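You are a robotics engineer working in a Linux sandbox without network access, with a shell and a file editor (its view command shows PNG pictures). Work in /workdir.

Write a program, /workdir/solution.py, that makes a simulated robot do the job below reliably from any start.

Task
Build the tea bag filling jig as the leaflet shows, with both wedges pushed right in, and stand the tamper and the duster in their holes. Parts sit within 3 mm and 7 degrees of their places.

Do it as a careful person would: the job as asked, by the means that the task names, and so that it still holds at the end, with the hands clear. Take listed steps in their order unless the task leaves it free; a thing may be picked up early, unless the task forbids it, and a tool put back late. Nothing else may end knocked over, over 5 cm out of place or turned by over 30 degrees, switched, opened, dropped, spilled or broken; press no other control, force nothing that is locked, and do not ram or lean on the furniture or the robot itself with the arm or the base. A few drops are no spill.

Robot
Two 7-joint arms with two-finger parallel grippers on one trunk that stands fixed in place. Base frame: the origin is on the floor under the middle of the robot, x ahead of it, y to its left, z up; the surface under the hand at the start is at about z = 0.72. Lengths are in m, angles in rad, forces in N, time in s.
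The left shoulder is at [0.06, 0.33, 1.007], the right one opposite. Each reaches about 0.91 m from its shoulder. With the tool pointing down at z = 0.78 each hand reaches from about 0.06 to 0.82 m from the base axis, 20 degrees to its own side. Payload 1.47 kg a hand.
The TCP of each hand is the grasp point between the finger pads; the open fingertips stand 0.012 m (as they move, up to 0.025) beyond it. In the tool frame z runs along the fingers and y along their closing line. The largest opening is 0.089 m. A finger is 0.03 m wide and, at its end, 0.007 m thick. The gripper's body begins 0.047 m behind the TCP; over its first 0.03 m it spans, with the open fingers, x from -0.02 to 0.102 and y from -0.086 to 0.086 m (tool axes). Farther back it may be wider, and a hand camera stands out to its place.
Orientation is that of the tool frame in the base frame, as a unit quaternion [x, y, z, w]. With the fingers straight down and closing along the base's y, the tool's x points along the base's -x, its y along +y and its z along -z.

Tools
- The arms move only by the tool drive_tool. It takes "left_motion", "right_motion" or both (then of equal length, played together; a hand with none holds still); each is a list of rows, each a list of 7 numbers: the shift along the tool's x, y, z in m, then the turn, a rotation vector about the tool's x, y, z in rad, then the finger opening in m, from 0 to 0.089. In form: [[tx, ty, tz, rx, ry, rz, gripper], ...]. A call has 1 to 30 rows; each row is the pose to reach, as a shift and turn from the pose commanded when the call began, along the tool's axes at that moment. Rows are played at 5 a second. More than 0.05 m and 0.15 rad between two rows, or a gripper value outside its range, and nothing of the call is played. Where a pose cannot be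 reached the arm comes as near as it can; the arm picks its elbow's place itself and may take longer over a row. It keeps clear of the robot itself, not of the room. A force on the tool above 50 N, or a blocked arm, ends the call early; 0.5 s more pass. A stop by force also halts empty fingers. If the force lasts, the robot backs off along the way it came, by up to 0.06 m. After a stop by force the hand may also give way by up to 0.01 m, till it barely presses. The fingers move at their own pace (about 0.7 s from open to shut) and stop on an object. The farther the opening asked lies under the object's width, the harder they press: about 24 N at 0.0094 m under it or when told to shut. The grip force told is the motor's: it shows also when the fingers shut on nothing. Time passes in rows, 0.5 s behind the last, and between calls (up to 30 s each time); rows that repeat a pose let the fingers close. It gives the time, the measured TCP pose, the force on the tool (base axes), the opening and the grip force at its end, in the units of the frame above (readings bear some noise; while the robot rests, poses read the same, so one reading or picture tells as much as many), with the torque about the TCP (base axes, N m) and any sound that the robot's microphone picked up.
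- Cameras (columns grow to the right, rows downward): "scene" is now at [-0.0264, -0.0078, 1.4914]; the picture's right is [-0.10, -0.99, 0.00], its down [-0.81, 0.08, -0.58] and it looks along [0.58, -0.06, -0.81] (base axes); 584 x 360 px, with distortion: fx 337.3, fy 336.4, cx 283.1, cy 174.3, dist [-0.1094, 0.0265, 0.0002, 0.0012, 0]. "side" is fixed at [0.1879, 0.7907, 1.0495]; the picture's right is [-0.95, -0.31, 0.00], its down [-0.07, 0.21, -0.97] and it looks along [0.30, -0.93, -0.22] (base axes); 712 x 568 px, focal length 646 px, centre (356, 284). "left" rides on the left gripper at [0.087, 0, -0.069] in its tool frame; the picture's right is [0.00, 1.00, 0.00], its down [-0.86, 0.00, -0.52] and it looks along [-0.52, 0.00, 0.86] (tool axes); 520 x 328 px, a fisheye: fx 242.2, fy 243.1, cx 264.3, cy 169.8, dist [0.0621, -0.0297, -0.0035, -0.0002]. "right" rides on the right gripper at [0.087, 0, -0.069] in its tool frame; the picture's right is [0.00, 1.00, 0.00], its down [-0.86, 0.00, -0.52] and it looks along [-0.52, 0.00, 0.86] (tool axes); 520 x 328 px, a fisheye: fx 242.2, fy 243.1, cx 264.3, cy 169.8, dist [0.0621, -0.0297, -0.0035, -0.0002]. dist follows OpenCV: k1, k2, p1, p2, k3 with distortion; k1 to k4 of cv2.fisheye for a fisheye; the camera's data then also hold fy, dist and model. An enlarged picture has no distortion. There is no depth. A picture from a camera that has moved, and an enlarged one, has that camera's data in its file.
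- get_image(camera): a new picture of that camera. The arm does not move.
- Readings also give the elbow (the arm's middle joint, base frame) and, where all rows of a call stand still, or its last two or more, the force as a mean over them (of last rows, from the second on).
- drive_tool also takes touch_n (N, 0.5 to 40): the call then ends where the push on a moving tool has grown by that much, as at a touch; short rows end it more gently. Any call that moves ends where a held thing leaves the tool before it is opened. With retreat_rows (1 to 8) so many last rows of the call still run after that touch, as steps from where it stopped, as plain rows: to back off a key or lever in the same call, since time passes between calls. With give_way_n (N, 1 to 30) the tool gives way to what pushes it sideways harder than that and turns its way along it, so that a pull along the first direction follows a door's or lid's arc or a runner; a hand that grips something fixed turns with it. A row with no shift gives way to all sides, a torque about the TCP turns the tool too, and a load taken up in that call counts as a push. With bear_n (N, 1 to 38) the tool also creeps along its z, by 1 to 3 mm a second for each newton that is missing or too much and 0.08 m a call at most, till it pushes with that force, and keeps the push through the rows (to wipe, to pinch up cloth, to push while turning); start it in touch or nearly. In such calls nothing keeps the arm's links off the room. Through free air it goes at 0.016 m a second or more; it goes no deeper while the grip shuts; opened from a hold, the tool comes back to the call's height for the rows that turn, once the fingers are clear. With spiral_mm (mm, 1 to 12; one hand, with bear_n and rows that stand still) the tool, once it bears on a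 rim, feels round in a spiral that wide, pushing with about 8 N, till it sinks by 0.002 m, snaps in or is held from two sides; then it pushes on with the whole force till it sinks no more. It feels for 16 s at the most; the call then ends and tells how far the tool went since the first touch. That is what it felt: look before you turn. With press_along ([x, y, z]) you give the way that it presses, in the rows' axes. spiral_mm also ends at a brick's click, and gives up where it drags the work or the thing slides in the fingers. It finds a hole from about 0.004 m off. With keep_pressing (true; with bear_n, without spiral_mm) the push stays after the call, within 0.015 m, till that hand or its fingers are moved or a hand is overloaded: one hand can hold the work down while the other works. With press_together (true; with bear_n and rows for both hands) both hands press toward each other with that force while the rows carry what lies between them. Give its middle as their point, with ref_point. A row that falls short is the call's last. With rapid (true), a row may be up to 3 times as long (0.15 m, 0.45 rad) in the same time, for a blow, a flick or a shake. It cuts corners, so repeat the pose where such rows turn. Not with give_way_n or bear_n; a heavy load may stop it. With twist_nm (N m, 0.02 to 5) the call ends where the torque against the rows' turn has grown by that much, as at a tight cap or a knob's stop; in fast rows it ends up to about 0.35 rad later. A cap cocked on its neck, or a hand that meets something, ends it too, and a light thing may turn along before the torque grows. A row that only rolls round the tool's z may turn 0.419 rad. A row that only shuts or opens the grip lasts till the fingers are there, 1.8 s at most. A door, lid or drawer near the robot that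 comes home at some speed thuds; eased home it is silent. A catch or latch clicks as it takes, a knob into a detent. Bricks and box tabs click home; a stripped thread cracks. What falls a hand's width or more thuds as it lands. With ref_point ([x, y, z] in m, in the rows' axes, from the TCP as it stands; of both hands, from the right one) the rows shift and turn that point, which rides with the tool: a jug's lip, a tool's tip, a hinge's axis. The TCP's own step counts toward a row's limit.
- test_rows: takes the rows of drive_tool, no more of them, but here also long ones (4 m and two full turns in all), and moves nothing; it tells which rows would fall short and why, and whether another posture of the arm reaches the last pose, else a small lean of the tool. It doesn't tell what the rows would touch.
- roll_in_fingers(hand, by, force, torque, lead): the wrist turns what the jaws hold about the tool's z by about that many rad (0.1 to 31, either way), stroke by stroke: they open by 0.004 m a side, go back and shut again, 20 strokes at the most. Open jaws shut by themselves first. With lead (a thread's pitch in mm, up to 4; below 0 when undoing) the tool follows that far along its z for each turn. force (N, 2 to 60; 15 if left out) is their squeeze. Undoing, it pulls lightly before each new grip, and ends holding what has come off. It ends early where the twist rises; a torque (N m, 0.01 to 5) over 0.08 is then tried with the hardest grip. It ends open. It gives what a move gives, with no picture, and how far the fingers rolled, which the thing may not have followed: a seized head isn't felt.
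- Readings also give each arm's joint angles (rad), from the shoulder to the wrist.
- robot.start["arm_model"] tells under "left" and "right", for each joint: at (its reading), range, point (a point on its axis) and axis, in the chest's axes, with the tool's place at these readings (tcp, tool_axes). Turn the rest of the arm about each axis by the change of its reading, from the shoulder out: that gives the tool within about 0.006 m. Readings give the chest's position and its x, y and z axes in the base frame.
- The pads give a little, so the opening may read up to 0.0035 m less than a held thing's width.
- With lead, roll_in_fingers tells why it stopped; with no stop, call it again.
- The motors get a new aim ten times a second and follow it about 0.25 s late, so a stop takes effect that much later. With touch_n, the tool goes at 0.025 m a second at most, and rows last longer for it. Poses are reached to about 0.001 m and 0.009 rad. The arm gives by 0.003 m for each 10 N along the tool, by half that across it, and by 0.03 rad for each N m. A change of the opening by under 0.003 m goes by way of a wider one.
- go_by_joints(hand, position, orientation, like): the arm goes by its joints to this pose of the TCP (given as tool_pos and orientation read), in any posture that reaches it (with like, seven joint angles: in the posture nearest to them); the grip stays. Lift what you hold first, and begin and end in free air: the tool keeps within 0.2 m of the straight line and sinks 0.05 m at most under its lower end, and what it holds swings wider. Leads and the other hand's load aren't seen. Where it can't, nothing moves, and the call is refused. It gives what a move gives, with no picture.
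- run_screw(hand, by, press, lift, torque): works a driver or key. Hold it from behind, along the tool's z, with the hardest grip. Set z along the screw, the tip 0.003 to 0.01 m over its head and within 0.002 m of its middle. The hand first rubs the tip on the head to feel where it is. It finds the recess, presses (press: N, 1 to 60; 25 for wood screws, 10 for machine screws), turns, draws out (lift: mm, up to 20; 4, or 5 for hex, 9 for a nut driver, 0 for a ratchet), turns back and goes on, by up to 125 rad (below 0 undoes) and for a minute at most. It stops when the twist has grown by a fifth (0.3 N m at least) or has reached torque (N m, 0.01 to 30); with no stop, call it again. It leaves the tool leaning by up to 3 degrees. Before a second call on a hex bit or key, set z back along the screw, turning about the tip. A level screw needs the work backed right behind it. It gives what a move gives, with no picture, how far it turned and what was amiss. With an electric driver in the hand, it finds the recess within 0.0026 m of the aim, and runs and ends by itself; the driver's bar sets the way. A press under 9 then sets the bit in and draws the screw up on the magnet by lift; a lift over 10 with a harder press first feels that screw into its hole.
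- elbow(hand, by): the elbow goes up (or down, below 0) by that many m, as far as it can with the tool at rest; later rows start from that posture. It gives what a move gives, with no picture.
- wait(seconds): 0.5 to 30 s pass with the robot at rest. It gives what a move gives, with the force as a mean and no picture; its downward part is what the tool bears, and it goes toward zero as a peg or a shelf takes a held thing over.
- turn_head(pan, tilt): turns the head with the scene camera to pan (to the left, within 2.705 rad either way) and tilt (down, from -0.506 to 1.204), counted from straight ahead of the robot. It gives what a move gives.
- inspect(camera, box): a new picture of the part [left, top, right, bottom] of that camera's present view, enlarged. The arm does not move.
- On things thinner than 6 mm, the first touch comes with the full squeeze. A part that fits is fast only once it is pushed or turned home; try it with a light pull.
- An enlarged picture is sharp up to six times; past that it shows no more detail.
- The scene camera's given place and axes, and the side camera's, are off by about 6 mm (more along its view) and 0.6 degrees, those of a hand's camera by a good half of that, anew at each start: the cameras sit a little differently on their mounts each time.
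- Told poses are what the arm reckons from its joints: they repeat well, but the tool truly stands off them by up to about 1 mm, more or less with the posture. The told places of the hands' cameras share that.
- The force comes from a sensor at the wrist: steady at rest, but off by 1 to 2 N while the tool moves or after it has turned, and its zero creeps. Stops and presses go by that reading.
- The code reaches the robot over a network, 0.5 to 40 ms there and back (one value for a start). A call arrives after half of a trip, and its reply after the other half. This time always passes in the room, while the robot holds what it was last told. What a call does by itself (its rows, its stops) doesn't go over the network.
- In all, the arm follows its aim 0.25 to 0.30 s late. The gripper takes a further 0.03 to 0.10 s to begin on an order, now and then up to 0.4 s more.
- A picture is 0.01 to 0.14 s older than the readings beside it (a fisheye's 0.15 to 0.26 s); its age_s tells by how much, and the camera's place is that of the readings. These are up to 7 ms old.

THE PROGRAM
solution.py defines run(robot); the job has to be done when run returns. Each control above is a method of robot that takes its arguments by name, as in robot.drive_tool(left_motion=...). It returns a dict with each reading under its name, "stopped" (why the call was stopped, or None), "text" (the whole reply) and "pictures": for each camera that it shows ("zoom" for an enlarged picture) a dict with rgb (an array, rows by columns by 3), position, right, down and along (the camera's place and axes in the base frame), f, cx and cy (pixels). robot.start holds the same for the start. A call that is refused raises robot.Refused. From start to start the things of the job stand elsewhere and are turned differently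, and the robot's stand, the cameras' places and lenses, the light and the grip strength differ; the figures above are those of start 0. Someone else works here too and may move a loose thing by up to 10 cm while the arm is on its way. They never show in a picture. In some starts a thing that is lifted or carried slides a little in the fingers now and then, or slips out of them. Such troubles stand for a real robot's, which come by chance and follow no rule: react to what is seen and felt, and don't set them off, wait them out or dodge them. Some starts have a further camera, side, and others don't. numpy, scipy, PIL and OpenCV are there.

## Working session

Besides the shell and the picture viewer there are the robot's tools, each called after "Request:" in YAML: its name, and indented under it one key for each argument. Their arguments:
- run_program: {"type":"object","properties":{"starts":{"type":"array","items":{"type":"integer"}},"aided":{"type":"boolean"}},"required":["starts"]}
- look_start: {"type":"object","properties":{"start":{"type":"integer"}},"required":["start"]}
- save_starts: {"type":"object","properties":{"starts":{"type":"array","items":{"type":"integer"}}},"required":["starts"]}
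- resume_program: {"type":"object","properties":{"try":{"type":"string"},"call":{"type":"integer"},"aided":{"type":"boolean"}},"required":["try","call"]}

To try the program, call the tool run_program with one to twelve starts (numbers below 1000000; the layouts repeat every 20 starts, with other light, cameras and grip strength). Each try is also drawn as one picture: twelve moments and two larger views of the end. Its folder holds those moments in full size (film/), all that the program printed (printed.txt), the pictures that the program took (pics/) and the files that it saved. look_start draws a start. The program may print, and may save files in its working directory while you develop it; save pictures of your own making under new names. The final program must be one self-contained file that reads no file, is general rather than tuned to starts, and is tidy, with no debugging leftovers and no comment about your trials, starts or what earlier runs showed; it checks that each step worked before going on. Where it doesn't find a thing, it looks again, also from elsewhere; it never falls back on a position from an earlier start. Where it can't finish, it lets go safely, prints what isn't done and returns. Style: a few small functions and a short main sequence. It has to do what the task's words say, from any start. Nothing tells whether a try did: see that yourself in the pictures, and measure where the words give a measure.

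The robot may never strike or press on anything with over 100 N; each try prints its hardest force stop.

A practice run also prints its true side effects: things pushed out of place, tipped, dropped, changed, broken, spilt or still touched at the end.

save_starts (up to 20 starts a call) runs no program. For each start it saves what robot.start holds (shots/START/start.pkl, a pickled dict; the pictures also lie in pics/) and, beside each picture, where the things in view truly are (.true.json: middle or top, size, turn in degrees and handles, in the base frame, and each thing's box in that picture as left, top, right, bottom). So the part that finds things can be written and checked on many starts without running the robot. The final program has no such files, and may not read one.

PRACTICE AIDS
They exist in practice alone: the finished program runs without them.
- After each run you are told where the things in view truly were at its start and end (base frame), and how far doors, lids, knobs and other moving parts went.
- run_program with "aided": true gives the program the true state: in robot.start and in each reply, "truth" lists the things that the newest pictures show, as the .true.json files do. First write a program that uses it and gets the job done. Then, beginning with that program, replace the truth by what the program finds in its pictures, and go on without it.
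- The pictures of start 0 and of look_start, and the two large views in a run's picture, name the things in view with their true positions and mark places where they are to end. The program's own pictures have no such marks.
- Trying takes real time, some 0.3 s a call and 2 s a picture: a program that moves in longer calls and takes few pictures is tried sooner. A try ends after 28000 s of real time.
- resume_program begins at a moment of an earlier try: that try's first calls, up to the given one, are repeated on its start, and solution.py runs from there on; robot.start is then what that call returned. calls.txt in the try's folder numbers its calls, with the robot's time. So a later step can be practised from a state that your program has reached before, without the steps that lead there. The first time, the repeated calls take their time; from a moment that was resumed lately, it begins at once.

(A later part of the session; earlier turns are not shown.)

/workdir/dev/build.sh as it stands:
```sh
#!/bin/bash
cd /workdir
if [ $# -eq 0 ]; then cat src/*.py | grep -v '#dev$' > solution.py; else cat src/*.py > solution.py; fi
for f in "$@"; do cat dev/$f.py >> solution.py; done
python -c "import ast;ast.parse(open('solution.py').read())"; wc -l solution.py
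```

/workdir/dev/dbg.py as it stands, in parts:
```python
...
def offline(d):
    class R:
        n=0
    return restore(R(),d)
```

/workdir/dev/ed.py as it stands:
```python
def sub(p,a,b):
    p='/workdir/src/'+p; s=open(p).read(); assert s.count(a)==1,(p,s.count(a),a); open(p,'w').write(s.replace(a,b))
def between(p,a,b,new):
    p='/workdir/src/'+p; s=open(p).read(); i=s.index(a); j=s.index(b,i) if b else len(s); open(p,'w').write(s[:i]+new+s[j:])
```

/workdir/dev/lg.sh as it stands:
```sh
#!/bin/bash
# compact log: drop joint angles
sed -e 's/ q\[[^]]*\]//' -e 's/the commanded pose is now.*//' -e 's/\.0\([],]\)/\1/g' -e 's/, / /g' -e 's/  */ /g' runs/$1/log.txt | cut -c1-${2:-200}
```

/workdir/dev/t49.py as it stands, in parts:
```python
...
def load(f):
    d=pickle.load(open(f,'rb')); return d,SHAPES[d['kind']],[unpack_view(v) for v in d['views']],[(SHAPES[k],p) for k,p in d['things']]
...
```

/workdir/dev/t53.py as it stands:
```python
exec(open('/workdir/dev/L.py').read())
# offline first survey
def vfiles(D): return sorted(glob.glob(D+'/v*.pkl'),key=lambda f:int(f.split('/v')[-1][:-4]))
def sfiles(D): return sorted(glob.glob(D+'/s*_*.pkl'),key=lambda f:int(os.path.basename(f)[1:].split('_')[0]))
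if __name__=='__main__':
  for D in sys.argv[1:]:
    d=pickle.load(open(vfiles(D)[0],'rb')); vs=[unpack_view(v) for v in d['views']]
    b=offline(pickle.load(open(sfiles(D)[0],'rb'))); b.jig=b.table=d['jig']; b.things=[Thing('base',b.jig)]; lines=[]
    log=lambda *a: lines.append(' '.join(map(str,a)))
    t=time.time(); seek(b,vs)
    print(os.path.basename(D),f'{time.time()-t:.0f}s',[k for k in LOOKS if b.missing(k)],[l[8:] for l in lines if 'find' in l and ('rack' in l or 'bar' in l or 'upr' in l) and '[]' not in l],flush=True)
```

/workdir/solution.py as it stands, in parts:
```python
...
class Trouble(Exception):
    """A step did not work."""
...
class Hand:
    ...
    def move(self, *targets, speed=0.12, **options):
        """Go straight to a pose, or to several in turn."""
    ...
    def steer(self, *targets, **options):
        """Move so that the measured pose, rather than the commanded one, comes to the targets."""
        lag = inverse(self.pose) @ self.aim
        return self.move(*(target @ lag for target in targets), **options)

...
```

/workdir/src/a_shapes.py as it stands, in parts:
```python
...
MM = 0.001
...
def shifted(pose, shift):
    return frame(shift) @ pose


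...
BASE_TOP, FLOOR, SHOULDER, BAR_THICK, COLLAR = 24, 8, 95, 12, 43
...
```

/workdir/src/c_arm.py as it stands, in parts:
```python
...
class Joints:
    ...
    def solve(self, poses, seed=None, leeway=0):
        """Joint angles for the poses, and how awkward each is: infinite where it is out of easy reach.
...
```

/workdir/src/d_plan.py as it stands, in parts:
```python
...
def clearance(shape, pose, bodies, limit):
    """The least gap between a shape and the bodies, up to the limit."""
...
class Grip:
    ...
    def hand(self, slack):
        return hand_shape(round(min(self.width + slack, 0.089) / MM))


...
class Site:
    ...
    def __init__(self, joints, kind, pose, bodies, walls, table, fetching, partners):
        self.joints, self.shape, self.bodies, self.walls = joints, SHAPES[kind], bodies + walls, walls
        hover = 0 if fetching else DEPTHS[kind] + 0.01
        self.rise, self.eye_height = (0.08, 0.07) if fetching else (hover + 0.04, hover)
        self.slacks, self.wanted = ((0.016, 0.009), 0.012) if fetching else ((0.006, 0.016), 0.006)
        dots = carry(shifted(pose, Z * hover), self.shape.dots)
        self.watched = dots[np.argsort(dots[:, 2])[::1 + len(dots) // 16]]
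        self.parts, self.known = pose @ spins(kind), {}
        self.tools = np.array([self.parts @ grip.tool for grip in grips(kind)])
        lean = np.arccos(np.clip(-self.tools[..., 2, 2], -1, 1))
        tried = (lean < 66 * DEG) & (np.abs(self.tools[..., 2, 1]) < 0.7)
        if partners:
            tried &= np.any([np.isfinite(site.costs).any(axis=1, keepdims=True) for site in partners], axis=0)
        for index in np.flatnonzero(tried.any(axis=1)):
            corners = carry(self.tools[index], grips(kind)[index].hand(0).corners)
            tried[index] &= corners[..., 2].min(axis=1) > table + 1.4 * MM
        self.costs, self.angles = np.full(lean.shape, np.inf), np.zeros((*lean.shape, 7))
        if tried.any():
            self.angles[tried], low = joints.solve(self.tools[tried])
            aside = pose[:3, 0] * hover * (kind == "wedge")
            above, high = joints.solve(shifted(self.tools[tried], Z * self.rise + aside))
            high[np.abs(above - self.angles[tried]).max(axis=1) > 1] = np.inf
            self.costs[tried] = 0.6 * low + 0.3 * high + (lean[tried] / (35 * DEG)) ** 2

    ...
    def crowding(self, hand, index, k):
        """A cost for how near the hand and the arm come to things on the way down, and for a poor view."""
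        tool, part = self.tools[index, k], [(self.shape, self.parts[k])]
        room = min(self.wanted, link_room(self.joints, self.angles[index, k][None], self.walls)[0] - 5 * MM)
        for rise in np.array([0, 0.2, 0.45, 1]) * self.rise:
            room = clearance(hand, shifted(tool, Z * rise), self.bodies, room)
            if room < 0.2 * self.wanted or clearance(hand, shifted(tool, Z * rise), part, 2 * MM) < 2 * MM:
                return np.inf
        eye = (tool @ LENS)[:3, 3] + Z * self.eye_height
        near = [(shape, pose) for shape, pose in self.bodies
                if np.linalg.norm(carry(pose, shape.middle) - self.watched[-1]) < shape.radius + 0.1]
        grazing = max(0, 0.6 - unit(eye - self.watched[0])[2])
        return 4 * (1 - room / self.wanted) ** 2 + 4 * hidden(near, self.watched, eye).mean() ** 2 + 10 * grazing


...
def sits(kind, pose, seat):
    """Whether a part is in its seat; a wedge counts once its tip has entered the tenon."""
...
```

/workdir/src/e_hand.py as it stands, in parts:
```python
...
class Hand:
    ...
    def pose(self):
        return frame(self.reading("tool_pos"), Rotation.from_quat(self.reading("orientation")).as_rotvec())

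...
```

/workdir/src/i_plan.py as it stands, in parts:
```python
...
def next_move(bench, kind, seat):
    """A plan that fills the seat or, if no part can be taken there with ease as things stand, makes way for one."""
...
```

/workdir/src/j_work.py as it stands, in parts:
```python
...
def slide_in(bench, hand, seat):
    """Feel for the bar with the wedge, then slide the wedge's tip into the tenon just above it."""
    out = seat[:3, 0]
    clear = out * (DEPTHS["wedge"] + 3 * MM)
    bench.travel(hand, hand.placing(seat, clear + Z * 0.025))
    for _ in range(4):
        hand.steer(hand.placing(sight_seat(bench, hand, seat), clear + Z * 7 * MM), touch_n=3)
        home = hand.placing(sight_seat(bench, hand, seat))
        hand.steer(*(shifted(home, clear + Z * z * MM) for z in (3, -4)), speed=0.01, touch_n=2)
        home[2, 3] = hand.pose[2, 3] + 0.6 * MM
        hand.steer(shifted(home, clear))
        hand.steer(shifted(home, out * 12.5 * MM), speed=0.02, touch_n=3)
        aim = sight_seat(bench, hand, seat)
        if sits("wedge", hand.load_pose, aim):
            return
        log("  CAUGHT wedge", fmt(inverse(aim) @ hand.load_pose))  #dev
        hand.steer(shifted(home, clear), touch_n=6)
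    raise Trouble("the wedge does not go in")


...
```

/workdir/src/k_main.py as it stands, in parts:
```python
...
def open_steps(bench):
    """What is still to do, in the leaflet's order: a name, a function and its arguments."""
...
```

Request:
run_program:
  starts: [112,113,114,115,116,117,118,119]

```text
start 112: the program ran to its end; ended at 823 s after 526 calls; force stops 0; side effects: none; picture: runs/030_start112/film.png
truly, at the start (base frame, m): jig base middle [0.59, -0.065, 0.732], turned -90.0 degrees; bag holder middle [0.482, -0.46, 0.757], turned 41.0 degrees; bag holder middle [0.382, -0.113, 0.757], turned 56.0 degrees; bag holder middle [0.386, -0.258, 0.757], turned -174.0 degrees; bag holder middle [0.469, -0.316, 0.757], turned -38.0 degrees; upright middle [0.534, -0.338, 0.783], turned -139.0 degrees; upright middle [0.387, -0.197, 0.783], turned -48.0 degrees; funnel bar middle [0.462, -0.084, 0.726], turned -91.0 degrees; locking wedge middle [0.394, 0.09, 0.729], turned -32.0 degrees; locking wedge middle [0.431, 0.256, 0.729], turned -9.0 degrees; leaf funnel middle [0.425, 0.346, 0.757], turned 96.0 degrees; leaf funnel middle [0.525, 0.351, 0.757], turned 94.0 degrees; leaf funnel middle [0.423, 0.183, 0.757], turned 114.0 degrees; leaf funnel middle [0.607, 0.193, 0.761], turned -90.0 degrees; leaf tamper middle [0.632, -0.395, 0.771], turned -90.0 degrees; leaf duster middle [0.632, -0.45, 0.772], turned -90.0 degrees
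truly, at the end (base frame, m): jig base middle [0.59, -0.065, 0.732], turned -90.0 degrees; bag holder middle [0.611, -0.158, 0.765], turned 90.0 degrees; bag holder middle [0.61, -0.095, 0.765], turned 90.0 degrees; bag holder middle [0.611, 0.028, 0.765], turned -90.0 degrees; bag holder middle [0.61, -0.034, 0.765], turned -90.0 degrees; upright middle [0.61, 0.075, 0.791], turned -90.0 degrees; upright middle [0.61, -0.205, 0.791], turned -90.0 degrees; funnel bar middle [0.611, -0.065, 0.83], turned -90.0 degrees; locking wedge middle [0.611, -0.211, 0.845], turned -90.0 degrees; locking wedge middle [0.611, 0.081, 0.845], turned 90.0 degrees; leaf funnel middle [0.611, 0.028, 0.83], turned 67.0 degrees; leaf funnel middle [0.611, -0.034, 0.83], turned 62.0 degrees; leaf funnel middle [0.611, -0.159, 0.83], turned 64.0 degrees; leaf funnel middle [0.611, -0.096, 0.83], turned -121.0 degrees; leaf tamper middle [0.556, -0.015, 0.775], turned -46.0 degrees; leaf duster middle [0.556, -0.115, 0.776], turned -58.0 degrees
The jig is built.

start 113: the program ran to its end; ended at 804 s after 505 calls; force stops 0; side effects: none; picture: runs/030_start113/film.png
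truly, at the start (base frame, m): jig base middle [0.54, -0.115, 0.732], turned -90.0 degrees; bag holder middle [0.413, -0.454, 0.757], turned -139.0 degrees; bag holder middle [0.336, -0.177, 0.757], turned -161.0 degrees; bag holder middle [0.495, -0.392, 0.757], turned 27.0 degrees; bag holder middle [0.483, -0.476, 0.757], turned 103.0 degrees; upright middle [0.49, -0.306, 0.783], turned -84.0 degrees; upright middle [0.333, -0.414, 0.783], turned -172.0 degrees; funnel bar middle [0.422, -0.164, 0.726], turned -90.0 degrees; locking wedge middle [0.385, 0.149, 0.729], turned 160.0 degrees; locking wedge middle [0.355, 0.196, 0.729], turned -161.0 degrees; leaf funnel middle [0.498, 0.203, 0.761], turned -95.0 degrees; leaf funnel middle [0.389, 0.263, 0.757], turned 67.0 degrees; leaf funnel middle [0.491, 0.119, 0.761], turned -95.0 degrees; leaf funnel middle [0.511, 0.302, 0.757], turned -15.0 degrees; leaf tamper middle [0.576, -0.46, 0.771], turned -88.0 degrees; leaf duster middle [0.579, -0.515, 0.772], turned -88.0 degrees
truly, at the end (base frame, m): jig base middle [0.54, -0.115, 0.732], turned -90.0 degrees; bag holder middle [0.56, -0.208, 0.765], turned -90.0 degrees; bag holder middle [0.56, -0.084, 0.765], turned -90.0 degrees; bag holder middle [0.56, -0.022, 0.765], turned 90.0 degrees; bag holder middle [0.56, -0.146, 0.765], turned 90.0 degrees; upright middle [0.56, -0.255, 0.791], turned -90.0 degrees; upright middle [0.56, 0.025, 0.791], turned -90.0 degrees; funnel bar middle [0.561, -0.115, 0.83], turned -90.0 degrees; locking wedge middle [0.561, 0.031, 0.845], turned 90.0 degrees; locking wedge middle [0.561, -0.261, 0.845], turned -90.0 degrees; leaf funnel middle [0.562, -0.022, 0.83], turned -104.0 degrees; leaf funnel middle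 [0.561, -0.084, 0.83], turned 38.0 degrees; leaf funnel middle [0.561, -0.208, 0.83], turned -134.0 degrees; leaf funnel middle [0.561, -0.147, 0.83], turned -57.0 degrees; leaf tamper middle [0.506, -0.065, 0.775], turned -30.0 degrees; leaf duster middle [0.506, -0.165, 0.776], turned -45.0 degrees
The jig is built.

start 114: the program ran to its end; ended at 974 s after 592 calls; force stops 0; side effects: none; picture: runs/030_start114/film.png
truly, at the start (base frame, m): jig base middle [0.64, -0.015, 0.732], turned -90.0 degrees; bag holder middle [0.462, -0.396, 0.757], turned -170.0 degrees; bag holder middle [0.569, -0.252, 0.757], turned -136.0 degrees; bag holder middle [0.554, -0.411, 0.757], turned 104.0 degrees; bag holder middle [0.437, -0.223, 0.757], turned -139.0 degrees; upright middle [0.511, -0.287, 0.783], turned 173.0 degrees; upright middle [0.509, -0.347, 0.783], turned -90.0 degrees; funnel bar middle [0.537, -0.019, 0.726], turned -89.0 degrees; locking wedge middle [0.516, 0.203, 0.729], turned -111.0 degrees; locking wedge middle [0.442, 0.256, 0.729], turned 4.0 degrees; leaf funnel middle [0.576, 0.34, 0.757], turned -131.0 degrees; leaf funnel middle [0.663, 0.319, 0.761], turned -82.0 degrees; leaf funnel middle [0.446, 0.177, 0.757], turned -163.0 degrees; leaf funnel middle [0.463, 0.31, 0.757], turned 178.0 degrees; leaf tamper middle [0.656, -0.337, 0.771], turned -99.0 degrees; leaf duster middle [0.648, -0.391, 0.772], turned -99.0 degrees
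truly, at the end (base frame, m): jig base middle [0.64, -0.015, 0.732], turned -90.0 degrees; bag holder middle [0.66, 0.017, 0.765], turned -90.0 degrees; bag holder middle [0.66, -0.045, 0.765], turned -90.0 degrees; bag holder middle [0.66, 0.078, 0.765], turned 90.0 degrees; bag holder middle [0.66, -0.108, 0.765], turned -90.0 degrees; upright middle [0.66, 0.125, 0.791], turned -90.0 degrees; upright middle [0.66, -0.155, 0.791], turned -90.0 degrees; funnel bar middle [0.661, -0.015, 0.83], turned -90.0 degrees; locking wedge middle [0.661, -0.162, 0.845], turned -90.0 degrees; locking wedge middle [0.66, 0.131, 0.845], turned 90.0 degrees; leaf funnel middle [0.661, -0.046, 0.83], turned -161.0 degrees; leaf funnel middle [0.661, 0.078, 0.83], turned -150.0 degrees; leaf funnel middle [0.661, 0.016, 0.83], turned -166.0 degrees; leaf funnel middle [0.661, -0.108, 0.83], turned 133.0 degrees; leaf tamper middle [0.605, 0.035, 0.775], turned -35.0 degrees; leaf duster middle [0.606, -0.065, 0.776], turned -59.0 degrees
Setback: the fingers did not close on the wedge.
The jig is built.

start 115: the program ran to its end; ended at 830 s after 522 calls; force stops 0; side effects: none; picture: runs/030_start115/film.png
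truly, at the start (base frame, m): jig base middle [0.59, -0.015, 0.732], turned -90.0 degrees; bag holder middle [0.436, -0.226, 0.757], turned 92.0 degrees; bag holder middle [0.482, -0.379, 0.757], turned -82.0 degrees; bag holder middle [0.505, -0.284, 0.757], turned 54.0 degrees; bag holder middle [0.415, -0.396, 0.757], turned 53.0 degrees; upright middle [0.392, -0.162, 0.783], turned -162.0 degrees; upright middle [0.538, -0.391, 0.783], turned 31.0 degrees; funnel bar middle [0.472, 0.026, 0.726], turned -91.0 degrees; locking wedge middle [0.423, 0.24, 0.729], turned 142.0 degrees; locking wedge middle [0.452, 0.301, 0.729], turned 97.0 degrees; leaf funnel middle [0.618, 0.375, 0.757], turned -98.0 degrees; leaf funnel middle [0.437, 0.404, 0.757], turned 81.0 degrees; leaf funnel middle [0.534, 0.245, 0.761], turned -87.0 degrees; leaf funnel middle [0.606, 0.197, 0.757], turned 126.0 degrees; leaf tamper middle [0.632, -0.345, 0.771], turned -90.0 degrees; leaf duster middle [0.632, -0.4, 0.772], turned -90.0 degrees
truly, at the end (base frame, m): jig base middle [0.59, -0.015, 0.732], turned -90.0 degrees; bag holder middle [0.61, 0.017, 0.765], turned 90.0 degrees; bag holder middle [0.61, 0.078, 0.765], turned -90.0 degrees; bag holder middle [0.61, -0.108, 0.765], turned 90.0 degrees; bag holder middle [0.61, -0.046, 0.765], turned 90.0 degrees; upright middle [0.61, 0.125, 0.791], turned -90.0 degrees; upright middle [0.61, -0.155, 0.791], turned 90.0 degrees; funnel bar middle [0.61, -0.015, 0.83], turned -90.0 degrees; locking wedge middle [0.61, -0.161, 0.845], turned -90.0 degrees; locking wedge middle [0.611, 0.131, 0.845], turned 90.0 degrees; leaf funnel middle [0.61, -0.107, 0.83], turned -144.0 degrees; leaf funnel middle [0.61, -0.045, 0.83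], turned 33.0 degrees; leaf funnel middle [0.61, 0.016, 0.83], turned -107.0 degrees; leaf funnel middle [0.61, 0.079, 0.83], turned 124.0 degrees; leaf tamper middle [0.555, 0.035, 0.775], turned -45.0 degrees; leaf duster middle [0.556, -0.065, 0.776], turned -61.0 degrees
The jig is built.

start 116: the program ran to its end; ended at 1136 s after 704 calls; force stops 0; side effects: none; picture: runs/030_start116/film.png
truly, at the start (base frame, m): jig base middle [0.64, -0.165, 0.732], turned -90.0 degrees; bag holder middle [0.453, -0.323, 0.757], turned 162.0 degrees; bag holder middle [0.481, -0.538, 0.757], turned 140.0 degrees; bag holder middle [0.547, -0.429, 0.757], turned -136.0 degrees; bag holder middle [0.574, -0.568, 0.757], turned -15.0 degrees; upright middle [0.582, -0.517, 0.783], turned -106.0 degrees; upright middle [0.477, -0.393, 0.783], turned -23.0 degrees; funnel bar middle [0.531, -0.151, 0.726], turned 89.0 degrees; locking wedge middle [0.462, -0.04, 0.729], turned -145.0 degrees; locking wedge middle [0.465, 0.153, 0.729], turned -93.0 degrees; leaf funnel middle [0.548, 0.22, 0.757], turned 140.0 degrees; leaf funnel middle [0.666, 0.236, 0.757], turned -45.0 degrees; leaf funnel middle [0.537, 0.125, 0.757], turned -58.0 degrees; leaf funnel middle [0.64, 0.037, 0.757], turned -88.0 degrees; leaf tamper middle [0.664, -0.478, 0.771], turned -88.0 degrees; leaf duster middle [0.665, -0.533, 0.772], turned -88.0 degrees
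truly, at the end (base frame, m): jig base middle [0.641, -0.168, 0.732], turned -90.0 degrees; bag holder middle [0.661, -0.198, 0.765], turned -90.0 degrees; bag holder middle [0.66, -0.261, 0.765], turned 91.0 degrees; bag holder middle [0.661, -0.137, 0.765], turned -90.0 degrees; bag holder middle [0.661, -0.074, 0.765], turned -90.0 degrees; upright middle [0.66, -0.308, 0.791], turned -90.0 degrees; upright middle [0.661, -0.028, 0.791], turned 90.0 degrees; funnel bar middle [0.661, -0.168, 0.83], turned 90.0 degrees; locking wedge middle [0.661, -0.314, 0.845], turned -90.0 degrees; locking wedge middle [0.662, -0.022, 0.845], turned 90.0 degrees; leaf funnel middle [0.662, -0.074, 0.83], turned 109.0 degrees; leaf funnel middle [0.662, -0.137, 0.83], turned -64.0 degrees; leaf funnel middle [0.661, -0.26, 0.83], turned -87.0 degrees; leaf funnel middle [0.662, -0.198, 0.83], turned -103.0 degrees; leaf tamper middle [0.606, -0.118, 0.775], turned -56.0 degrees; leaf duster middle [0.606, -0.218, 0.776], turned -45.0 degrees
Setback: the right hand was stopped on its way (stopped (right hand): the held thing left the tool; the commanded pose is now the measured one).
Setback: the wedge does not go in.
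Setback: the fingers did not close on the wedge.
The jig is built.

start 117: the program ran to its end; ended at 805 s after 504 calls; force stops 0; side effects: none; picture: runs/030_start117/film.png
truly, at the start (base frame, m): jig base middle [0.64, -0.115, 0.732], turned -90.0 degrees; bag holder middle [0.454, -0.168, 0.757], turned 16.0 degrees; bag holder middle [0.434, -0.52, 0.757], turned -44.0 degrees; bag holder middle [0.515, -0.488, 0.757], turned -81.0 degrees; bag holder middle [0.579, -0.459, 0.757], turned 117.0 degrees; upright middle [0.501, -0.412, 0.783], turned -19.0 degrees; upright middle [0.558, -0.342, 0.783], turned 52.0 degrees; funnel bar middle [0.543, -0.096, 0.726], turned 91.0 degrees; locking wedge middle [0.452, 0.125, 0.729], turned -76.0 degrees; locking wedge middle [0.495, 0.177, 0.729], turned -173.0 degrees; leaf funnel middle [0.47, -0.027, 0.757], turned -180.0 degrees; leaf funnel middle [0.551, 0.291, 0.757], turned 79.0 degrees; leaf funnel middle [0.572, 0.131, 0.761], turned -89.0 degrees; leaf funnel middle [0.665, 0.254, 0.757], turned -70.0 degrees; leaf tamper middle [0.679, -0.444, 0.771], turned -89.0 degrees; leaf duster middle [0.68, -0.499, 0.772], turned -89.0 degrees
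truly, at the end (base frame, m): jig base middle [0.64, -0.115, 0.732], turned -90.0 degrees; bag holder middle [0.66, -0.208, 0.765], turned -90.0 degrees; bag holder middle [0.66, -0.083, 0.765], turned -90.0 degrees; bag holder middle [0.66, -0.022, 0.765], turned -90.0 degrees; bag holder middle [0.66, -0.145, 0.765], turned -90.0 degrees; upright middle [0.66, 0.025, 0.791], turned 90.0 degrees; upright middle [0.66, -0.255, 0.791], turned 90.0 degrees; funnel bar middle [0.661, -0.115, 0.83], turned 90.0 degrees; locking wedge middle [0.66, -0.261, 0.845], turned -90.0 degrees; locking wedge middle [0.661, 0.031, 0.845], turned 90.0 degrees; leaf funnel middle [0.66, -0.209, 0.83], turned 152.0 degrees; leaf funnel middle [0.661, -0.023, 0.83], turned 48.0 degrees; leaf funnel middle [0.661, -0.146, 0.83], turned -120.0 degrees; leaf funnel middle [0.661, -0.084, 0.83], turned -78.0 degrees; leaf tamper middle [0.606, -0.065, 0.775], turned -46.0 degrees; leaf duster middle [0.605, -0.165, 0.776], turned -59.0 degrees
The jig is built.

start 118: the program ran to its end; ended at 798 s after 499 calls; force stops 0; side effects: none; picture: runs/030_start118/film.png
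truly, at the start (base frame, m): jig base middle [0.54, -0.065, 0.732], turned -90.0 degrees; bag holder middle [0.409, -0.43, 0.757], turned 171.0 degrees; bag holder middle [0.337, -0.294, 0.757], turned 100.0 degrees; bag holder middle [0.408, -0.289, 0.757], turned 20.0 degrees; bag holder middle [0.502, -0.305, 0.757], turned 37.0 degrees; upright middle [0.366, -0.177, 0.783], turned 11.0 degrees; upright middle [0.476, -0.461, 0.783], turned -58.0 degrees; funnel bar middle [0.423, -0.072, 0.726], turned -89.0 degrees; locking wedge middle [0.348, 0.086, 0.729], turned -77.0 degrees; locking wedge middle [0.407, 0.33, 0.729], turned -106.0 degrees; leaf funnel middle [0.352, 0.26, 0.757], turned 162.0 degrees; leaf funnel middle [0.571, 0.253, 0.761], turned -103.0 degrees; leaf funnel middle [0.562, 0.351, 0.757], turned 146.0 degrees; leaf funnel middle [0.552, 0.171, 0.761], turned -103.0 degrees; leaf tamper middle [0.582, -0.395, 0.771], turned -90.0 degrees; leaf duster middle [0.582, -0.45, 0.772], turned -90.0 degrees
truly, at the end (base frame, m): jig base middle [0.54, -0.065, 0.732], turned -90.0 degrees; bag holder middle [0.561, 0.028, 0.765], turned -90.0 degrees; bag holder middle [0.56, -0.033, 0.765], turned 90.0 degrees; bag holder middle [0.56, -0.095, 0.765], turned 90.0 degrees; bag holder middle [0.56, -0.158, 0.765], turned 90.0 degrees; upright middle [0.56, 0.075, 0.791], turned 90.0 degrees; upright middle [0.56, -0.205, 0.791], turned -90.0 degrees; funnel bar middle [0.56, -0.065, 0.83], turned -90.0 degrees; locking wedge middle [0.56, -0.211, 0.845], turned -90.0 degrees; locking wedge middle [0.56, 0.08, 0.845], turned 90.0 degrees; leaf funnel middle [0.56, 0.028, 0.83], turned 146.0 degrees; leaf funnel middle [0.56, -0.035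, 0.83], turned -136.0 degrees; leaf funnel middle [0.56, -0.159, 0.83], turned 102.0 degrees; leaf funnel middle [0.56, -0.096, 0.83], turned -136.0 degrees; leaf tamper middle [0.506, -0.015, 0.775], turned -47.0 degrees; leaf duster middle [0.506, -0.116, 0.776], turned -44.0 degrees
The jig is built.

start 119: the program ran to its end; ended at 796 s after 491 calls; force stops 0; side effects: none; picture: runs/030_start119/film.png
truly, at the start (base frame, m): jig base middle [0.64, -0.115, 0.732], turned -90.0 degrees; bag holder middle [0.551, -0.499, 0.757], turned -119.0 degrees; bag holder middle [0.6, -0.322, 0.757], turned 150.0 degrees; bag holder middle [0.56, -0.424, 0.757], turned 52.0 degrees; bag holder middle [0.448, -0.333, 0.757], turned -89.0 degrees; upright middle [0.521, -0.333, 0.783], turned -120.0 degrees; upright middle [0.445, -0.468, 0.783], turned 117.0 degrees; funnel bar middle [0.486, -0.111, 0.726], turned -86.0 degrees; locking wedge middle [0.528, 0.125, 0.729], turned 52.0 degrees; locking wedge middle [0.474, 0.253, 0.729], turned -31.0 degrees; leaf funnel middle [0.553, 0.22, 0.757], turned -34.0 degrees; leaf funnel middle [0.651, 0.303, 0.757], turned 93.0 degrees; leaf funnel middle [0.437, 0.143, 0.757], turned 95.0 degrees; leaf funnel middle [0.669, 0.099, 0.757], turned 98.0 degrees; leaf tamper middle [0.682, -0.445, 0.771], turned -90.0 degrees; leaf duster middle [0.682, -0.5, 0.772], turned -90.0 degrees
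truly, at the end (base frame, m): jig base middle [0.64, -0.115, 0.732], turned -90.0 degrees; bag holder middle [0.66, -0.146, 0.765], turned -90.0 degrees; bag holder middle [0.66, -0.084, 0.765], turned -90.0 degrees; bag holder middle [0.66, -0.208, 0.765], turned 90.0 degrees; bag holder middle [0.66, -0.022, 0.765], turned -90.0 degrees; upright middle [0.66, -0.255, 0.791], turned -90.0 degrees; upright middle [0.66, 0.025, 0.791], turned 90.0 degrees; funnel bar middle [0.66, -0.115, 0.83], turned -90.0 degrees; locking wedge middle [0.66, -0.261, 0.845], turned -90.0 degrees; locking wedge middle [0.661, 0.031, 0.845], turned 90.0 degrees; leaf funnel middle [0.661, -0.146, 0.83], turned 8.0 degrees; leaf funnel middle [0.66, -0.084, 0.83], turned 76.0 degrees; leaf funnel middle [0.66, -0.208, 0.83], turned 49.0 degrees; leaf funnel middle [0.661, -0.022, 0.83], turned 100.0 degrees; leaf tamper middle [0.605, -0.065, 0.775], turned -47.0 degrees; leaf duster middle [0.605, -0.165, 0.776], turned -61.0 degrees
The jig is built.
```

```bash
cd /workdir; dev/lg.sh 030_start116 190 > /tmp/l.txt; n=$(grep -n "SETBACK the wedge does not" /tmp/l.txt | head -1 | cut -d: -f1); m=$(head -$n /tmp/l.txt | grep -n "^PLAN" | tail -1 | cut -d: -f1); sed -n "${m},$((n+8))p" /tmp/l.txt | grep -v "^ reg" | cut -c1-175; grep -n "SETBACK\|^ base\|^PLAN wedge" /tmp/l.txt | cut -c1-150
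```

```text
PLAN wedge wedge left 5.09 [-176. 317.7 0.8] [-0.000e+00 5.000e-02 -9.301e+01] [ 20. 145.5 115. ] [-0. -0. 90.]
 #300 517s l drive [0 0 0 0 0 0 55] -> [260.2 380.2 1060.3] F[-0.1 -0.1 -0.7] g54.7 
 #301 519s r go_by -> [259.4 -440.1 1060] F[0.3 -0.1 0.1] g24.1 
 #302 522s l go_by -> [472.5 151.7 855.4] F[-0.2 -0.2 -0.8] g54.7 
 #303 524s l drive [0 0 40 -0 0 -0 55] -> [471.9 152 815.9] F[-0.4 -0.3 -0.6] g54.7 
pick wedge left moved [-0.1 0.1 1.4] [-2.91 -1.25 -0.46] 0.87 1.0
 #306 529s l drive [1.7 -0.1 69.3 -25.7 -52.9 11.5 55] {'touch_n': 5} -> [474.4 151.5 746.3] F[-0.1 0 0.1] g54.7 
 #307 530s l drive [0 0 0 0 0 0 27] -> [473.4 151.8 746.3] F[-0.1 0.1 -0.2] g39.1 
 #308 532s l drive [-5.3 2.6 -99.8 -0 -0 -0 27] -> [473.4 151.6 846.4] F[-0.3 0 -0.4] g39.1 
 #309 536s l go_by -> [650.1 5.2 905] F[0.1 0.6 0] g39.1 
 #310 537s l drive [0 0 20 0 -0 0 27] {'touch_n': 8} -> [649.7 5.3 885] F[0.1 -0.1 0.1] g39.1 
 held [0. 1.8 1. ] [ 0.05 -0.05 -0.25] 0.73 0.71
 vs seat [25.2 0.3 21.9] [-0.25 -0.16 0.32]
 #314 541s l drive [-0.4 -1.2 14.8 2.8 4.4 5.6 27] {'touch_n': 3} -> [650.4 4.2 870.4] F[0.1 0.2 0.7] g39.1 stopped in row 1 (left hand): the force on the tool changed by as m
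 held [-0.1 0.2 0.2] [-0.04 -0.04 0.01] 0.73 0.69
 vs seat [27.8 -0.4 6.3] [ 0.3 -0.3 -0.1]
 #318 545s l drive [0.4 -3.7 10.3 5.2 -5.2 -1.7 27] {'touch_n': 2} -> [650.4 2.4 870.3] F[-0.2 0.4 0.5] g39.1 stopped in row 3 (left hand): the force on the tool changed by as
 #319 546s l drive [0.4 -1.9 -0.6 -2.9 -1.2 -1.8 27] -> [650.4 1.8 870.6] F[-0.1 0.4 0.3] g39.1 
 #320 547s l drive [0.4 -12.8 -0.3 -2.9 0.8 -1.8 27] {'touch_n': 3} -> [650.4 -0.3 870.9] F[0 1.9 0.3] g39.1 stopped in row 3 (left hand): the force on the tool changed by as 
 held [-0.1 -0.2 0.3] [-0.04 0.01 0.06] 0.64 0.66
 vs seat [27. -0.4 6.2] [-0.09 -0.11 -0.03]
 CAUGHT wedge [27. -0.4 6.2] [-0.09 -0.11 -0.03]
 #324 550s l drive [0.4 0.9 0 1.1 0.8 0.2 27] {'touch_n': 6} -> [649.5 -0.2 870.8] F[0.6 1.6 0] g39.1 
 held [-0.1 0.7 -0.1] [-0.02 -0.11 0.01] 0.6 0.71
 vs seat [27.6 0.1 6.1] [-0.2 -0.15 -0.03]
 #328 553s l drive [-0.2 -3.6 -1 2.7 3.5 -0.5 27] {'touch_n': 3} -> [649.7 -1.4 871] F[0.4 3.6 -0.9] g39.1 
 held [-0. -0.4 0.2] [-0.02 -0.03 0.05] 0.62 0.71
 vs seat [26.8 -0. 6. ] [ 0.03 -0.14 0.25]
 #332 556s l drive [-0 -2.7 9.9 2.5 -0.6 4.4 27] {'touch_n': 2} -> [649.7 -0.7 870.8] F[0.3 2.2 -1] g39.1 stopped in row 2 (left hand): the force on the tool changed by as muc
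 #333 557s l drive [-0.1 -3.4 -0.6 0.5 -0.6 2.4 27] -> [650.3 -2.9 871] F[-0.2 5.4 -1.4] g39.1 
 #334 558s l drive [0.5 -12.7 -0.3 2.5 -4.6 0.4 27] {'touch_n': 3} -> [650.4 -3.1 872] F[0.4 2.6 0] g39.1 stopped in row 3 (left hand): the force on the tool changed by as muc
 held [-0.2 -0.2 -0.2] [-0.01 -0.14 0.06] 0.71 0.67
 vs seat [24.6 0.4 7.1] [-0.38 0.2 -0.32]
 CAUGHT wedge [24.6 0.4 7.1] [-0.38 0.2 -0.32]
 #338 562s l drive [-0.5 -1 0.8 -1.5 5.4 -5.6 27] {'touch_n': 6} -> [650.1 -3.7 872.4] F[-0.5 3.6 0.8] g39.1 
 held [ 0.2 -0.3 0.3] [ 0.03 -0.06 -0.02] 0.74 0.66
 vs seat [24.2 0.6 7.3] [0. 0.03 0.31]
 #342 565s l drive [-0.5 -0.2 0.3 -0.6 -0 5.4 27] {'touch_n': 3} -> [650.9 -3.6 872.1] F[-0.8 3.9 1.6] g39.1 
 held [-0.2 0.2 0.1] [ 0.01 0.12 -0.03] 0.68 0.69
 vs seat [24.5 0.3 7. ] [ 0.23 0.41 -0.05]
 #346 568s l drive [-0.3 -0.6 11.1 -7.2 -4 -1 27] {'touch_n': 2} -> [651.3 -3.3 871.9] F[0 3.1 -0.3] g39.1 stopped in row 3 (left hand): the force on the tool changed by as mu
 #347 569s l drive [0 -1 -0.6 2.8 -1.9 1.1 27] -> [651.1 -3.7 871.7] F[0 3.9 -1.2] g39.1 
 #348 570s l drive [-0.2 -12.1 -0.8 -3.2 2.1 3.1 27] {'touch_n': 3} -> [651.6 -3.8 872.2] F[0 3.3 0.4] g39.1 stopped in row 3 (left hand): the force on the tool changed by as 
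 held [ 0. -0.2 0.2] [ 0.02 -0.01 -0.06] 0.72 0.72
 vs seat [24.3 0. 7. ] [-0.01 -0.38 0.05]
 CAUGHT wedge [24.3 0. 7. ] [-0.01 -0.38 0.05]
 #352 573s l drive [-0.7 -0.8 -0 6.8 0.1 1.1 27] {'touch_n': 6} -> [651.3 -4.1 872.1] F[0.1 4.2 -0.6] g39.1 
 held [-0.1 -0.1 -0.1] [-0.05 -0.05 0.01] 0.7 0.64
 vs seat [23.7 -0.5 6.6] [-0.05 0.25 -0.36]
 #356 576s l drive [0.5 0.1 -0.4 -4.4 0.9 -6.3 27] {'touch_n': 3} -> [651.3 -3.9 872.4] F[0 3.5 -0.5] g39.1 
 held [0.1 0.2 0.2] [-0.09 0.03 0.03] 0.66 0.66
 vs seat [24.4 0. 6.9] [-0.03 0.06 0.31]
 #360 580s l drive [-0 -0.4 10.9 -1 0.6 5.3 27] {'touch_n': 2} -> [651.5 -4.1 872.4] F[-0.1 3.6 0.4] g39.1 stopped in row 3 (left hand): the force on the tool changed by as mu
 #361 581s l drive [0.2 -0.2 -0.6 1 0.6 3.3 27] -> [651.5 -4.2 872.4] F[0.1 4.2 -0.6] g39.1 
 #362 582s l drive [0.2 -11.6 -0.6 -3 -1.4 -4.7 27] {'touch_n': 3} -> [651.6 -4.6 873.2] F[0.2 3 0.3] g39.1 stopped in row 3 (left hand): the force on the tool changed by as m
 held [-0.1 0.1 -0. ] [-0.06 -0.14 0.01] 0.71 0.67
 vs seat [23.8 -0.5 6.5] [-0.05 0.06 -0.22]
 CAUGHT wedge [23.8 -0.5 6.5] [-0.05 0.06 -0.22]
 #366 585s l drive [0.4 0.3 0 -1 -1.4 -4.7 27] {'touch_n': 6} -> [650.5 -4.4 872.9] F[0.1 3.3 0.1] g39.1 
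SETBACK the wedge does not go in
 #367 586s l drive [0.2 0.1 -40 -0 -0 0 27] -> [650.2 -5.3 912.7] F[0.2 -0.1 0] g39.1 
 #368 591s l go_by -> [475.4 -26.3 857.3] F[0.1 -0.2 -0.1] g39.1 
 #369 595s l drive [-0.6 0.3 80 -0 0 0 27] {'touch_n': 8} -> [475.8 -26.9 777.8] F[-0.1 -0.2 -0.1] g39.1 
 held [-1.1 -1. -0.4] [ 0.15 -0.35 -0.02] 0.83 0.67
 #372 599s l drive [0.7 1.1 38.9 -0 7.2 -3.1 27] {'touch_n': 3} -> [477.5 -26.9 747.1] F[0 0.1 -0.4] g38.8 stopped in row 2 (left hand): the force on the tool changed by as mu
 #373 600s l drive [0 0 0 0 0 0 49] -> [476.8 -26.9 747.1] F[0.1 -0.1 -0.1] g49.0 
 #374 602s l drive [1.2 -0.7 -80 -0 0 0 49] -> [476.9 -26.9 827.7] F[-0.1 -0.1 -0.2] g49.0 
 #375 603s l drive [1.5 -0.9 -100 -0 0 0 49] -> [476.5 -25.8 927.3] F[0.1 0.1 -0.5] g49.0 
137:SETBACK the right hand was stopped on its way (stopped (right hand): the held thing left the tool; 
152: base 0.85 [ 0.2 -0.2 -0.2] [-0.01 -0.02 0. ]
301:PLAN wedge wedge right 2.48 [-178.3 125.8 0.5] [-2.900e-01 -1.000e-02 -1.449e+02] [ 20. -145.5 115. ] [ -0. -0. -90.]
331:PLAN wedge wedge left 5.09 [-176. 317.7 0.8] [-0.000e+00 5.000e-02 -9.301e+01] [ 20. 145.5 115. ] [-0. -0. 90.]
414:SETBACK the wedge does not go in
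436: base 0.82 [ 0.6 -2.3 -0.1] [-0.01 -0.02 -0.28]
454:PLAN wedge wedge left 2.26 [-171.5 131.3 0.2] [ -0.05 0.12 -45.02] [ 20. 145.5 115. ] [-0. -0. 90.]
461:SETBACK the fingers did not close on the wedge
477: base 0.85 [ 0.2 -0.4 -0.1] [-0.02 -0.02 -0.04]
498:PLAN wedge wedge left 2.41 [-193.1 78.7 0.4] [ 1.000e-02 6.000e-02 -5.661e+01] [ 20. 145.5 115. ] [-0. 0. 90.]
741: base 0.83 [-0.1 0.2 0. ] [-0.01 -0.02 0.03]
```

```bash
cd /workdir; cat > /tmp/e3.py <<'E'
exec(open('/workdir/dev/ed.py').read())
sub('d_plan.py','''        self.slacks, self.wanted =''','''        self.aside = pose[:3, 0] * hover * (kind == "wedge" and pose[2, 3] > table + SHOULDER * MM)
        self.slacks, self.wanted =''')
sub('d_plan.py','''            aside = pose[:3, 0] * hover * (kind == "wedge")
            above, high = joints.solve(shifted(self.tools[tried], Z * self.rise + aside))
''','''            above, high = joints.solve(shifted(self.tools[tried], Z * self.rise + self.aside))
''')
sub('d_plan.py','''come to things on the way down, and for a poor view."""''','''come to things on the way in, and for a poor view."""''')
sub('d_plan.py','''        for rise in np.array([0, 0.2, 0.45, 1]) * self.rise:
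''','''        if self.aside.any():
            room = clearance(hand, shifted(tool, self.aside / 2), self.bodies, room)
        for rise in np.array([0, 0.2, 0.45, 1]) * self.rise:
''')
E
python /tmp/e3.py; dev/build.sh dbg; cat dev/t60.py; cat dev/mkres.py; ls runs/030_start116 | grep "^s" | tr '\n' ' '; grep "^PLAN wedge" runs/028_start96/log.txt | cut -c1-120; grep -h "^PLAN wedge wedge" runs/0[23]*/log.txt | awk '{print $5}' | sort -n | tail -12 | tr '\n' ' '
```

```text
2162 solution.py
exec(open('/workdir/dev/t56.py').read().rsplit('if __name__',1)[0])
c,b,vs=case(sys.argv[1]); seek(b,vs,[Thing(*x) for x in c['lost']]); k=c['miss'][0]; th=b.things[-1]
for h in b.hands: h.parked=True
for step in range(5):
    seat=[s for n,a,kk,s in open_steps(b) if kk==k][0]; t=time.time(); plan=next_move(b,k,seat)
    if plan is None: print('no plan', drag_plan(b,th)); break
    print(f'{time.time()-t:.0f}s',plan.thing.kind,plan.hand.name,round(plan.cost,1),'w',plan.grip.width,'tool z',np.round(plan.up.tool[:3,2],2),'->',np.round(carry(inverse(b.jig)@plan.down.part,SHAPES[k].middle)*1000),np.round(plan.down.part[:3,2],2),flush=True)
    if sits(k,plan.down.part,seat): break
    plan.thing.pose=laid_flat(plan.thing.kind,plan.down.part,b.jig[2,3])
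# usage: mkres.py snapshot.pkl  -> dev/x_state.py
import sys,base64,zlib,pickle,glob,os
d=pickle.load(open(sys.argv[1],'rb')); D=os.path.dirname(sys.argv[1])
if len(sys.argv)>2: D=sys.argv[2]
d['first']=(pickle.load(open(sorted(glob.glob(D+'/v*.pkl'))[0],'rb'))['views'],pickle.load(open(sorted(glob.glob(D+'/s*_*.pkl'))[0],'rb'))['things'])
open('/workdir/dev/x_state.py','w').write("\nimport base64,zlib\nSTATE=pickle.loads(zlib.decompress(base64.b64decode(%r)))\n"%base64.b64encode(zlib.compress(pickle.dumps(d))).decode())
print('call',d['n'])
s039_holder.pkl s063_holder.pkl s088_holder.pkl s112_holder.pkl s158_holder.pkl s172_holder.pkl s197_upright.pkl s223_upright.pkl s247_bar.pkl s272_wedge.pkl s299_wedge.pkl s409_wedge.pkl s452_wedge.pkl s480_wedge.pkl s499_wedge.pkl s519_funnel.pkl s543_funnel.pkl s569_funnel.pkl s594_funnel.pkl s618_tamper.pkl s643_duster.pkl solution.py PLAN wedge wedge right 2.32 [-177.9  125.9    0.3] [-3.000e-01  1.000e-02 -1.447e+02] [  20.  -145.5  115. ] [  0.   0. 
PLAN wedge wedge left 3.69 [-1.750e+02  3.177e+02 -3.000e-01] [ -0.12  -0.16 -93.15] [-1.701e+02  1.301e+02  1.000e-01] 
PLAN wedge wedge left 2.3 [-1.701e+02  1.301e+02  1.000e-01] [4.0000e-02 1.0000e-02 1.7991e+02] [ 20.  145.5 115. ] [-0.
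4.43 4.57 4.78 5.0 5.03 5.09 5.36 5.89 6.35 7.06 7.38 10.39 
```

```bash
cd /workdir; grep -n "def restore" -A25 dev/dbg.py; grep -n "def snapshot" -A14 dev/dbg.py; cat dev/L.py; sed -n 1,25p dev/t56.py
```

```text
99:def restore(robot,d):
100-    robot.start=d['start']; robot.n=d['n']; b=Bench(robot); b.readings.update(d['readings'])
101-    b.jig,b.mounts,b.head,b.surveyed=d['jig'],d['mounts'],d['head'],True
102-    b.things=[Thing(*t[:2]) for t in d['things']]; b.table=d.get('table',b.jig)
103-    if 'first' in d: b.at_first=([unpack_view(v) for v in d['first'][0]],[(SHAPES[t[0]],t[1]) for t in d['first'][1]])
104-    for h,v in zip(b.hands,d['hands']): h.aim,h.opening,h.parked=v
105-    return b
106-def keep_survey(bench,views):
107-    save(f'v{bench.robot.n:03d}',dict(jig=bench.jig,table=bench.table,views=[pack(v) for v in views],things=[(t.kind,t.pose) for t in bench.things]))
108-def offline(d):
109-    class R:
110-        n=0
111-    return restore(R(),d)
94:def snapshot(bench,tag):
95-    n=bench.robot.n
96-    save(f's{n:03d}_{tag}',dict(n=n,start={k:(v if k!='pictures' else {c:{a:(b if a!='rgb' else np.zeros((*b.shape[:2],0))) for a,b in p.items()} for c,p in v.items()}) for k,v in bench.robot.start.items() if k!='truth'},
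97-        readings={k:v for k,v in bench.readings.items() if k not in('pictures','arm_model','truth')},jig=bench.jig,mounts=bench.mounts,head=bench.head,
98-        table=bench.table,things=[(t.kind,t.pose) for t in bench.things],hands=[(h.aim,h.opening,h.parked) for h in bench.hands]))
99-def restore(robot,d):
100-    robot.start=d['start']; robot.n=d['n']; b=Bench(robot); b.readings.update(d['readings'])
101-    b.jig,b.mounts,b.head,b.surveyed=d['jig'],d['mounts'],d['head'],True
102-    b.things=[Thing(*t[:2]) for t in d['things']]; b.table=d.get('table',b.jig)
103-    if 'first' in d: b.at_first=([unpack_view(v) for v in d['first'][0]],[(SHAPES[t[0]],t[1]) for t in d['first'][1]])
104-    for h,v in zip(b.hands,d['hands']): h.aim,h.opening,h.parked=v
105-    return b
106-def keep_survey(bench,views):
107-    save(f'v{bench.robot.n:03d}',dict(jig=bench.jig,table=bench.table,views=[pack(v) for v in views],things=[(t.kind,t.pose) for t in bench.things]))
108-def offline(d):
import os
os.environ['OPENBLAS_NUM_THREADS']='1'; os.environ['OMP_NUM_THREADS']='1'
import cv2; cv2.setNumThreads(1)
import glob,pickle,sys
for _f in sorted(glob.glob('/workdir/src/*.py'))+['/workdir/dev/dbg.py']:
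    exec(compile(open(_f).read(),_f,'exec'))
np.set_printoptions(suppress=True,linewidth=200)
log=lambda *a: print(*a) if DEBUG else None
exec(open('/workdir/dev/t53.py').read().split("if __name__")[0])
from scipy.ndimage import gaussian_filter
if 'Changes' not in globals(): exec(open('/workdir/dev/new1.py').read())
def case(name):
    c=pickle.load(open(f'/workdir/data/drops/{name}.pkl','rb')); b=offline(pickle.load(open(sfiles(c['D'])[0],'rb')))
    b.at_first=([unpack_view(v) for v in pickle.load(open(vfiles(c['D'])[0],'rb'))['views']],[(SHAPES[k],p) for k,p in c['then']])
    b.jig,b.table,b.things=c['jig'],c['table'],[Thing(*t) for t in c['things']]
    return c,b,[unpack_view(v) for v in pickle.load(open(c['f'],'rb'))['views']]
ALL=[os.path.basename(f)[:-4] for f in sorted(glob.glob('/workdir/data/drops/*.pkl'))]
if __name__=='__main__':
  for name in sys.argv[1:] or ALL:
    c,b,vs=case(name); t=time.time(); ch=Changes(b,vs); k=c['miss'][0]
    tr=[np.round(carry(inverse(b.jig)@p,SHAPES[kk].middle)*1000).astype(int).tolist() for kk,p in c['later'] if kk==k]
    print(name[1:],k,f'{time.time()-t:.0f}s',tr,[round(float(ch.at(carry(p,SHAPES[k].dots*0.8+0.2*SHAPES[k].middle)).mean()),2) for kk,p in c['later'] if kk==k],'|',*[f'{np.round(carry(inverse(b.jig),p)*1000).astype(int).tolist()}{ch.last:.2f}'.replace(' ','') for p in ch.places(SHAPES[k].radius,3)],flush=True)
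```

```bash
cd /workdir; cat > dev/t62.py <<'E'
exec(open('/workdir/dev/L.py').read())
import time
for f in sorted(glob.glob(sys.argv[1])):
    b=offline(pickle.load(open(f,'rb'))); b.tried=[]
    st=next(open_steps(b))
    if st[1] is not bring: continue
    t=time.time(); p=next_move(b,st[2],st[3])
    print(f[-25:-10],f'{time.time()-t:.0f}s',None if p is None else f'{p.thing.kind[0]} {p.hand.name[0]} c{p.cost:.1f} w{p.grip.width*1000:.0f} '+('seat' if sits(st[2],p.down.part,st[3]) else 'spot'),end=' | ',flush=True)
E
(timeout 550 python dev/t62.py '/workdir/runs/030_*/s*_wedge.pkl' > /tmp/a.txt &  timeout 550 python dev/t62.py '/workdir/runs/02[89]_*/s*_wedge.pkl' > /tmp/b.txt; wait); cat /tmp/a.txt; echo; cat /tmp/b.txt
```

```text
0_start112/s241 1s w r c2.0 w18 seat | 0_start112/s268 3s w l c5.4 w18 seat | 0_start113/s217 1s w r c3.1 w18 seat | 0_start113/s245 0s w r c3.1 w18 seat | 0_start114/s230 4s w l c2.5 w18 spot | 0_start114/s244 1s w r c2.2 w18 seat | 0_start114/s291 1s w r c2.5 w18 seat | 0_start114/s318 6s f l c0.0 w52 spot | 0_start114/s333 0s w l c3.8 w18 seat | 0_start115/s232 1s w r c3.4 w18 seat | 0_start115/s260 0s w l c1.9 w18 seat | 0_start116/s272 1s w r c2.5 w18 seat | 0_start116/s299 4s w l c3.6 w18 spot | 0_start116/s409 0s w l c2.3 w18 seat | 0_start116/s452 0s w l c2.4 w18 seat | 0_start117/s225 1s w r c2.2 w18 seat | 0_start117/s252 0s w l c2.5 w18 seat | 0_start118/s213 1s w r c2.3 w18 seat | 0_start118/s240 1s w l c2.5 w18 seat | 0_start119/s209 0s w r c4.0 w18 seat | 0_start119/s237 0s w l c2.5 w18 seat | 
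8_start100/s213 1s w r c2.0 w18 seat | 8_start100/s240 4s w l c6.4 w18 seat | 8_start101/s210 1s w r c2.8 w18 seat | 8_start101/s238 0s w l c2.7 w18 seat | 8_start102/s257 1s w r c3.8 w18 seat | 8_start102/s285 0s w l c1.9 w18 seat | 8_start103/s275 1s w r c2.6 w18 seat | 8_start103/s303 1s w l c2.4 w18 seat | 8_start103/s350 9s f l c0.8 w52 spot | 8_start103/s365 0s w l c2.1 w18 seat | 28_start96/s270 1s w r c2.3 w18 seat | 28_start96/s297 4s w l c3.5 w18 spot | 28_start96/s313 0s w l c2.3 w18 seat | 28_start97/s225 1s w r c2.3 w18 seat | 28_start97/s252 0s w l c2.4 w18 seat | 28_start98/s213 1s w r c2.3 w18 seat | 28_start98/s258 1s w r c2.0 w18 seat | 28_start98/s285 0s w l c2.5 w18 seat | 28_start99/s209 0s w r c3.9 w18 seat | 28_start99/s237 1s w l c2.4 w18 seat | 9_start104/s234 1s w r c2.9 w18 seat | 9_start104/s262 1s w r c4.3 w18 seat | 9_start105/s208 1s w r c3.0 w18 seat | 9_start105/s236 0s w l c2.2 w18 seat | 9_start106/s219 1s w r c2.8 w18 seat | 9_start106/s246 0s w l c2.0 w18 seat | 9_start107/s275 1s w r c3.0 w18 seat | 9_start107/s302 0s w l c2.7 w18 seat | 9_start108/s212 1s w r c3.0 w18 seat | 9_start108/s239 0s w l c2.9 w18 seat | 9_start109/s224 0s w r c2.3 w18 seat | 9_start109/s252 2s w r c3.3 w18 spot | 9_start109/s267 0s w l c2.9 w18 seat | 9_start110/s219 3s w l c3.7 w18 spot | 9_start110/s234 0s w r c2.2 w18 seat | 9_start110/s262 1s w l c2.9 w18 seat | 9_start111/s211 1s w r c2.6 w18 seat | 9_start111/s238 0s w l c3.0 w18 seat | 
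```

```bash
cd /workdir; cat > /tmp/e4.py <<'E'
exec(open('/workdir/dev/ed.py').read())
sub('j_work.py','''        hand.steer(shifted(home, clear), touch_n=6)
    raise Trouble("the wedge does not go in")''','''        hand.move(shifted(hand.aim, out * 10 * MM), touch_n=6)
    raise Trouble("the wedge does not go in")''')
E
python /tmp/e4.py; dev/build.sh dbg; python -c "import ast;ast.parse(open('solution.py').read())"
```

```text
2162 solution.py
```

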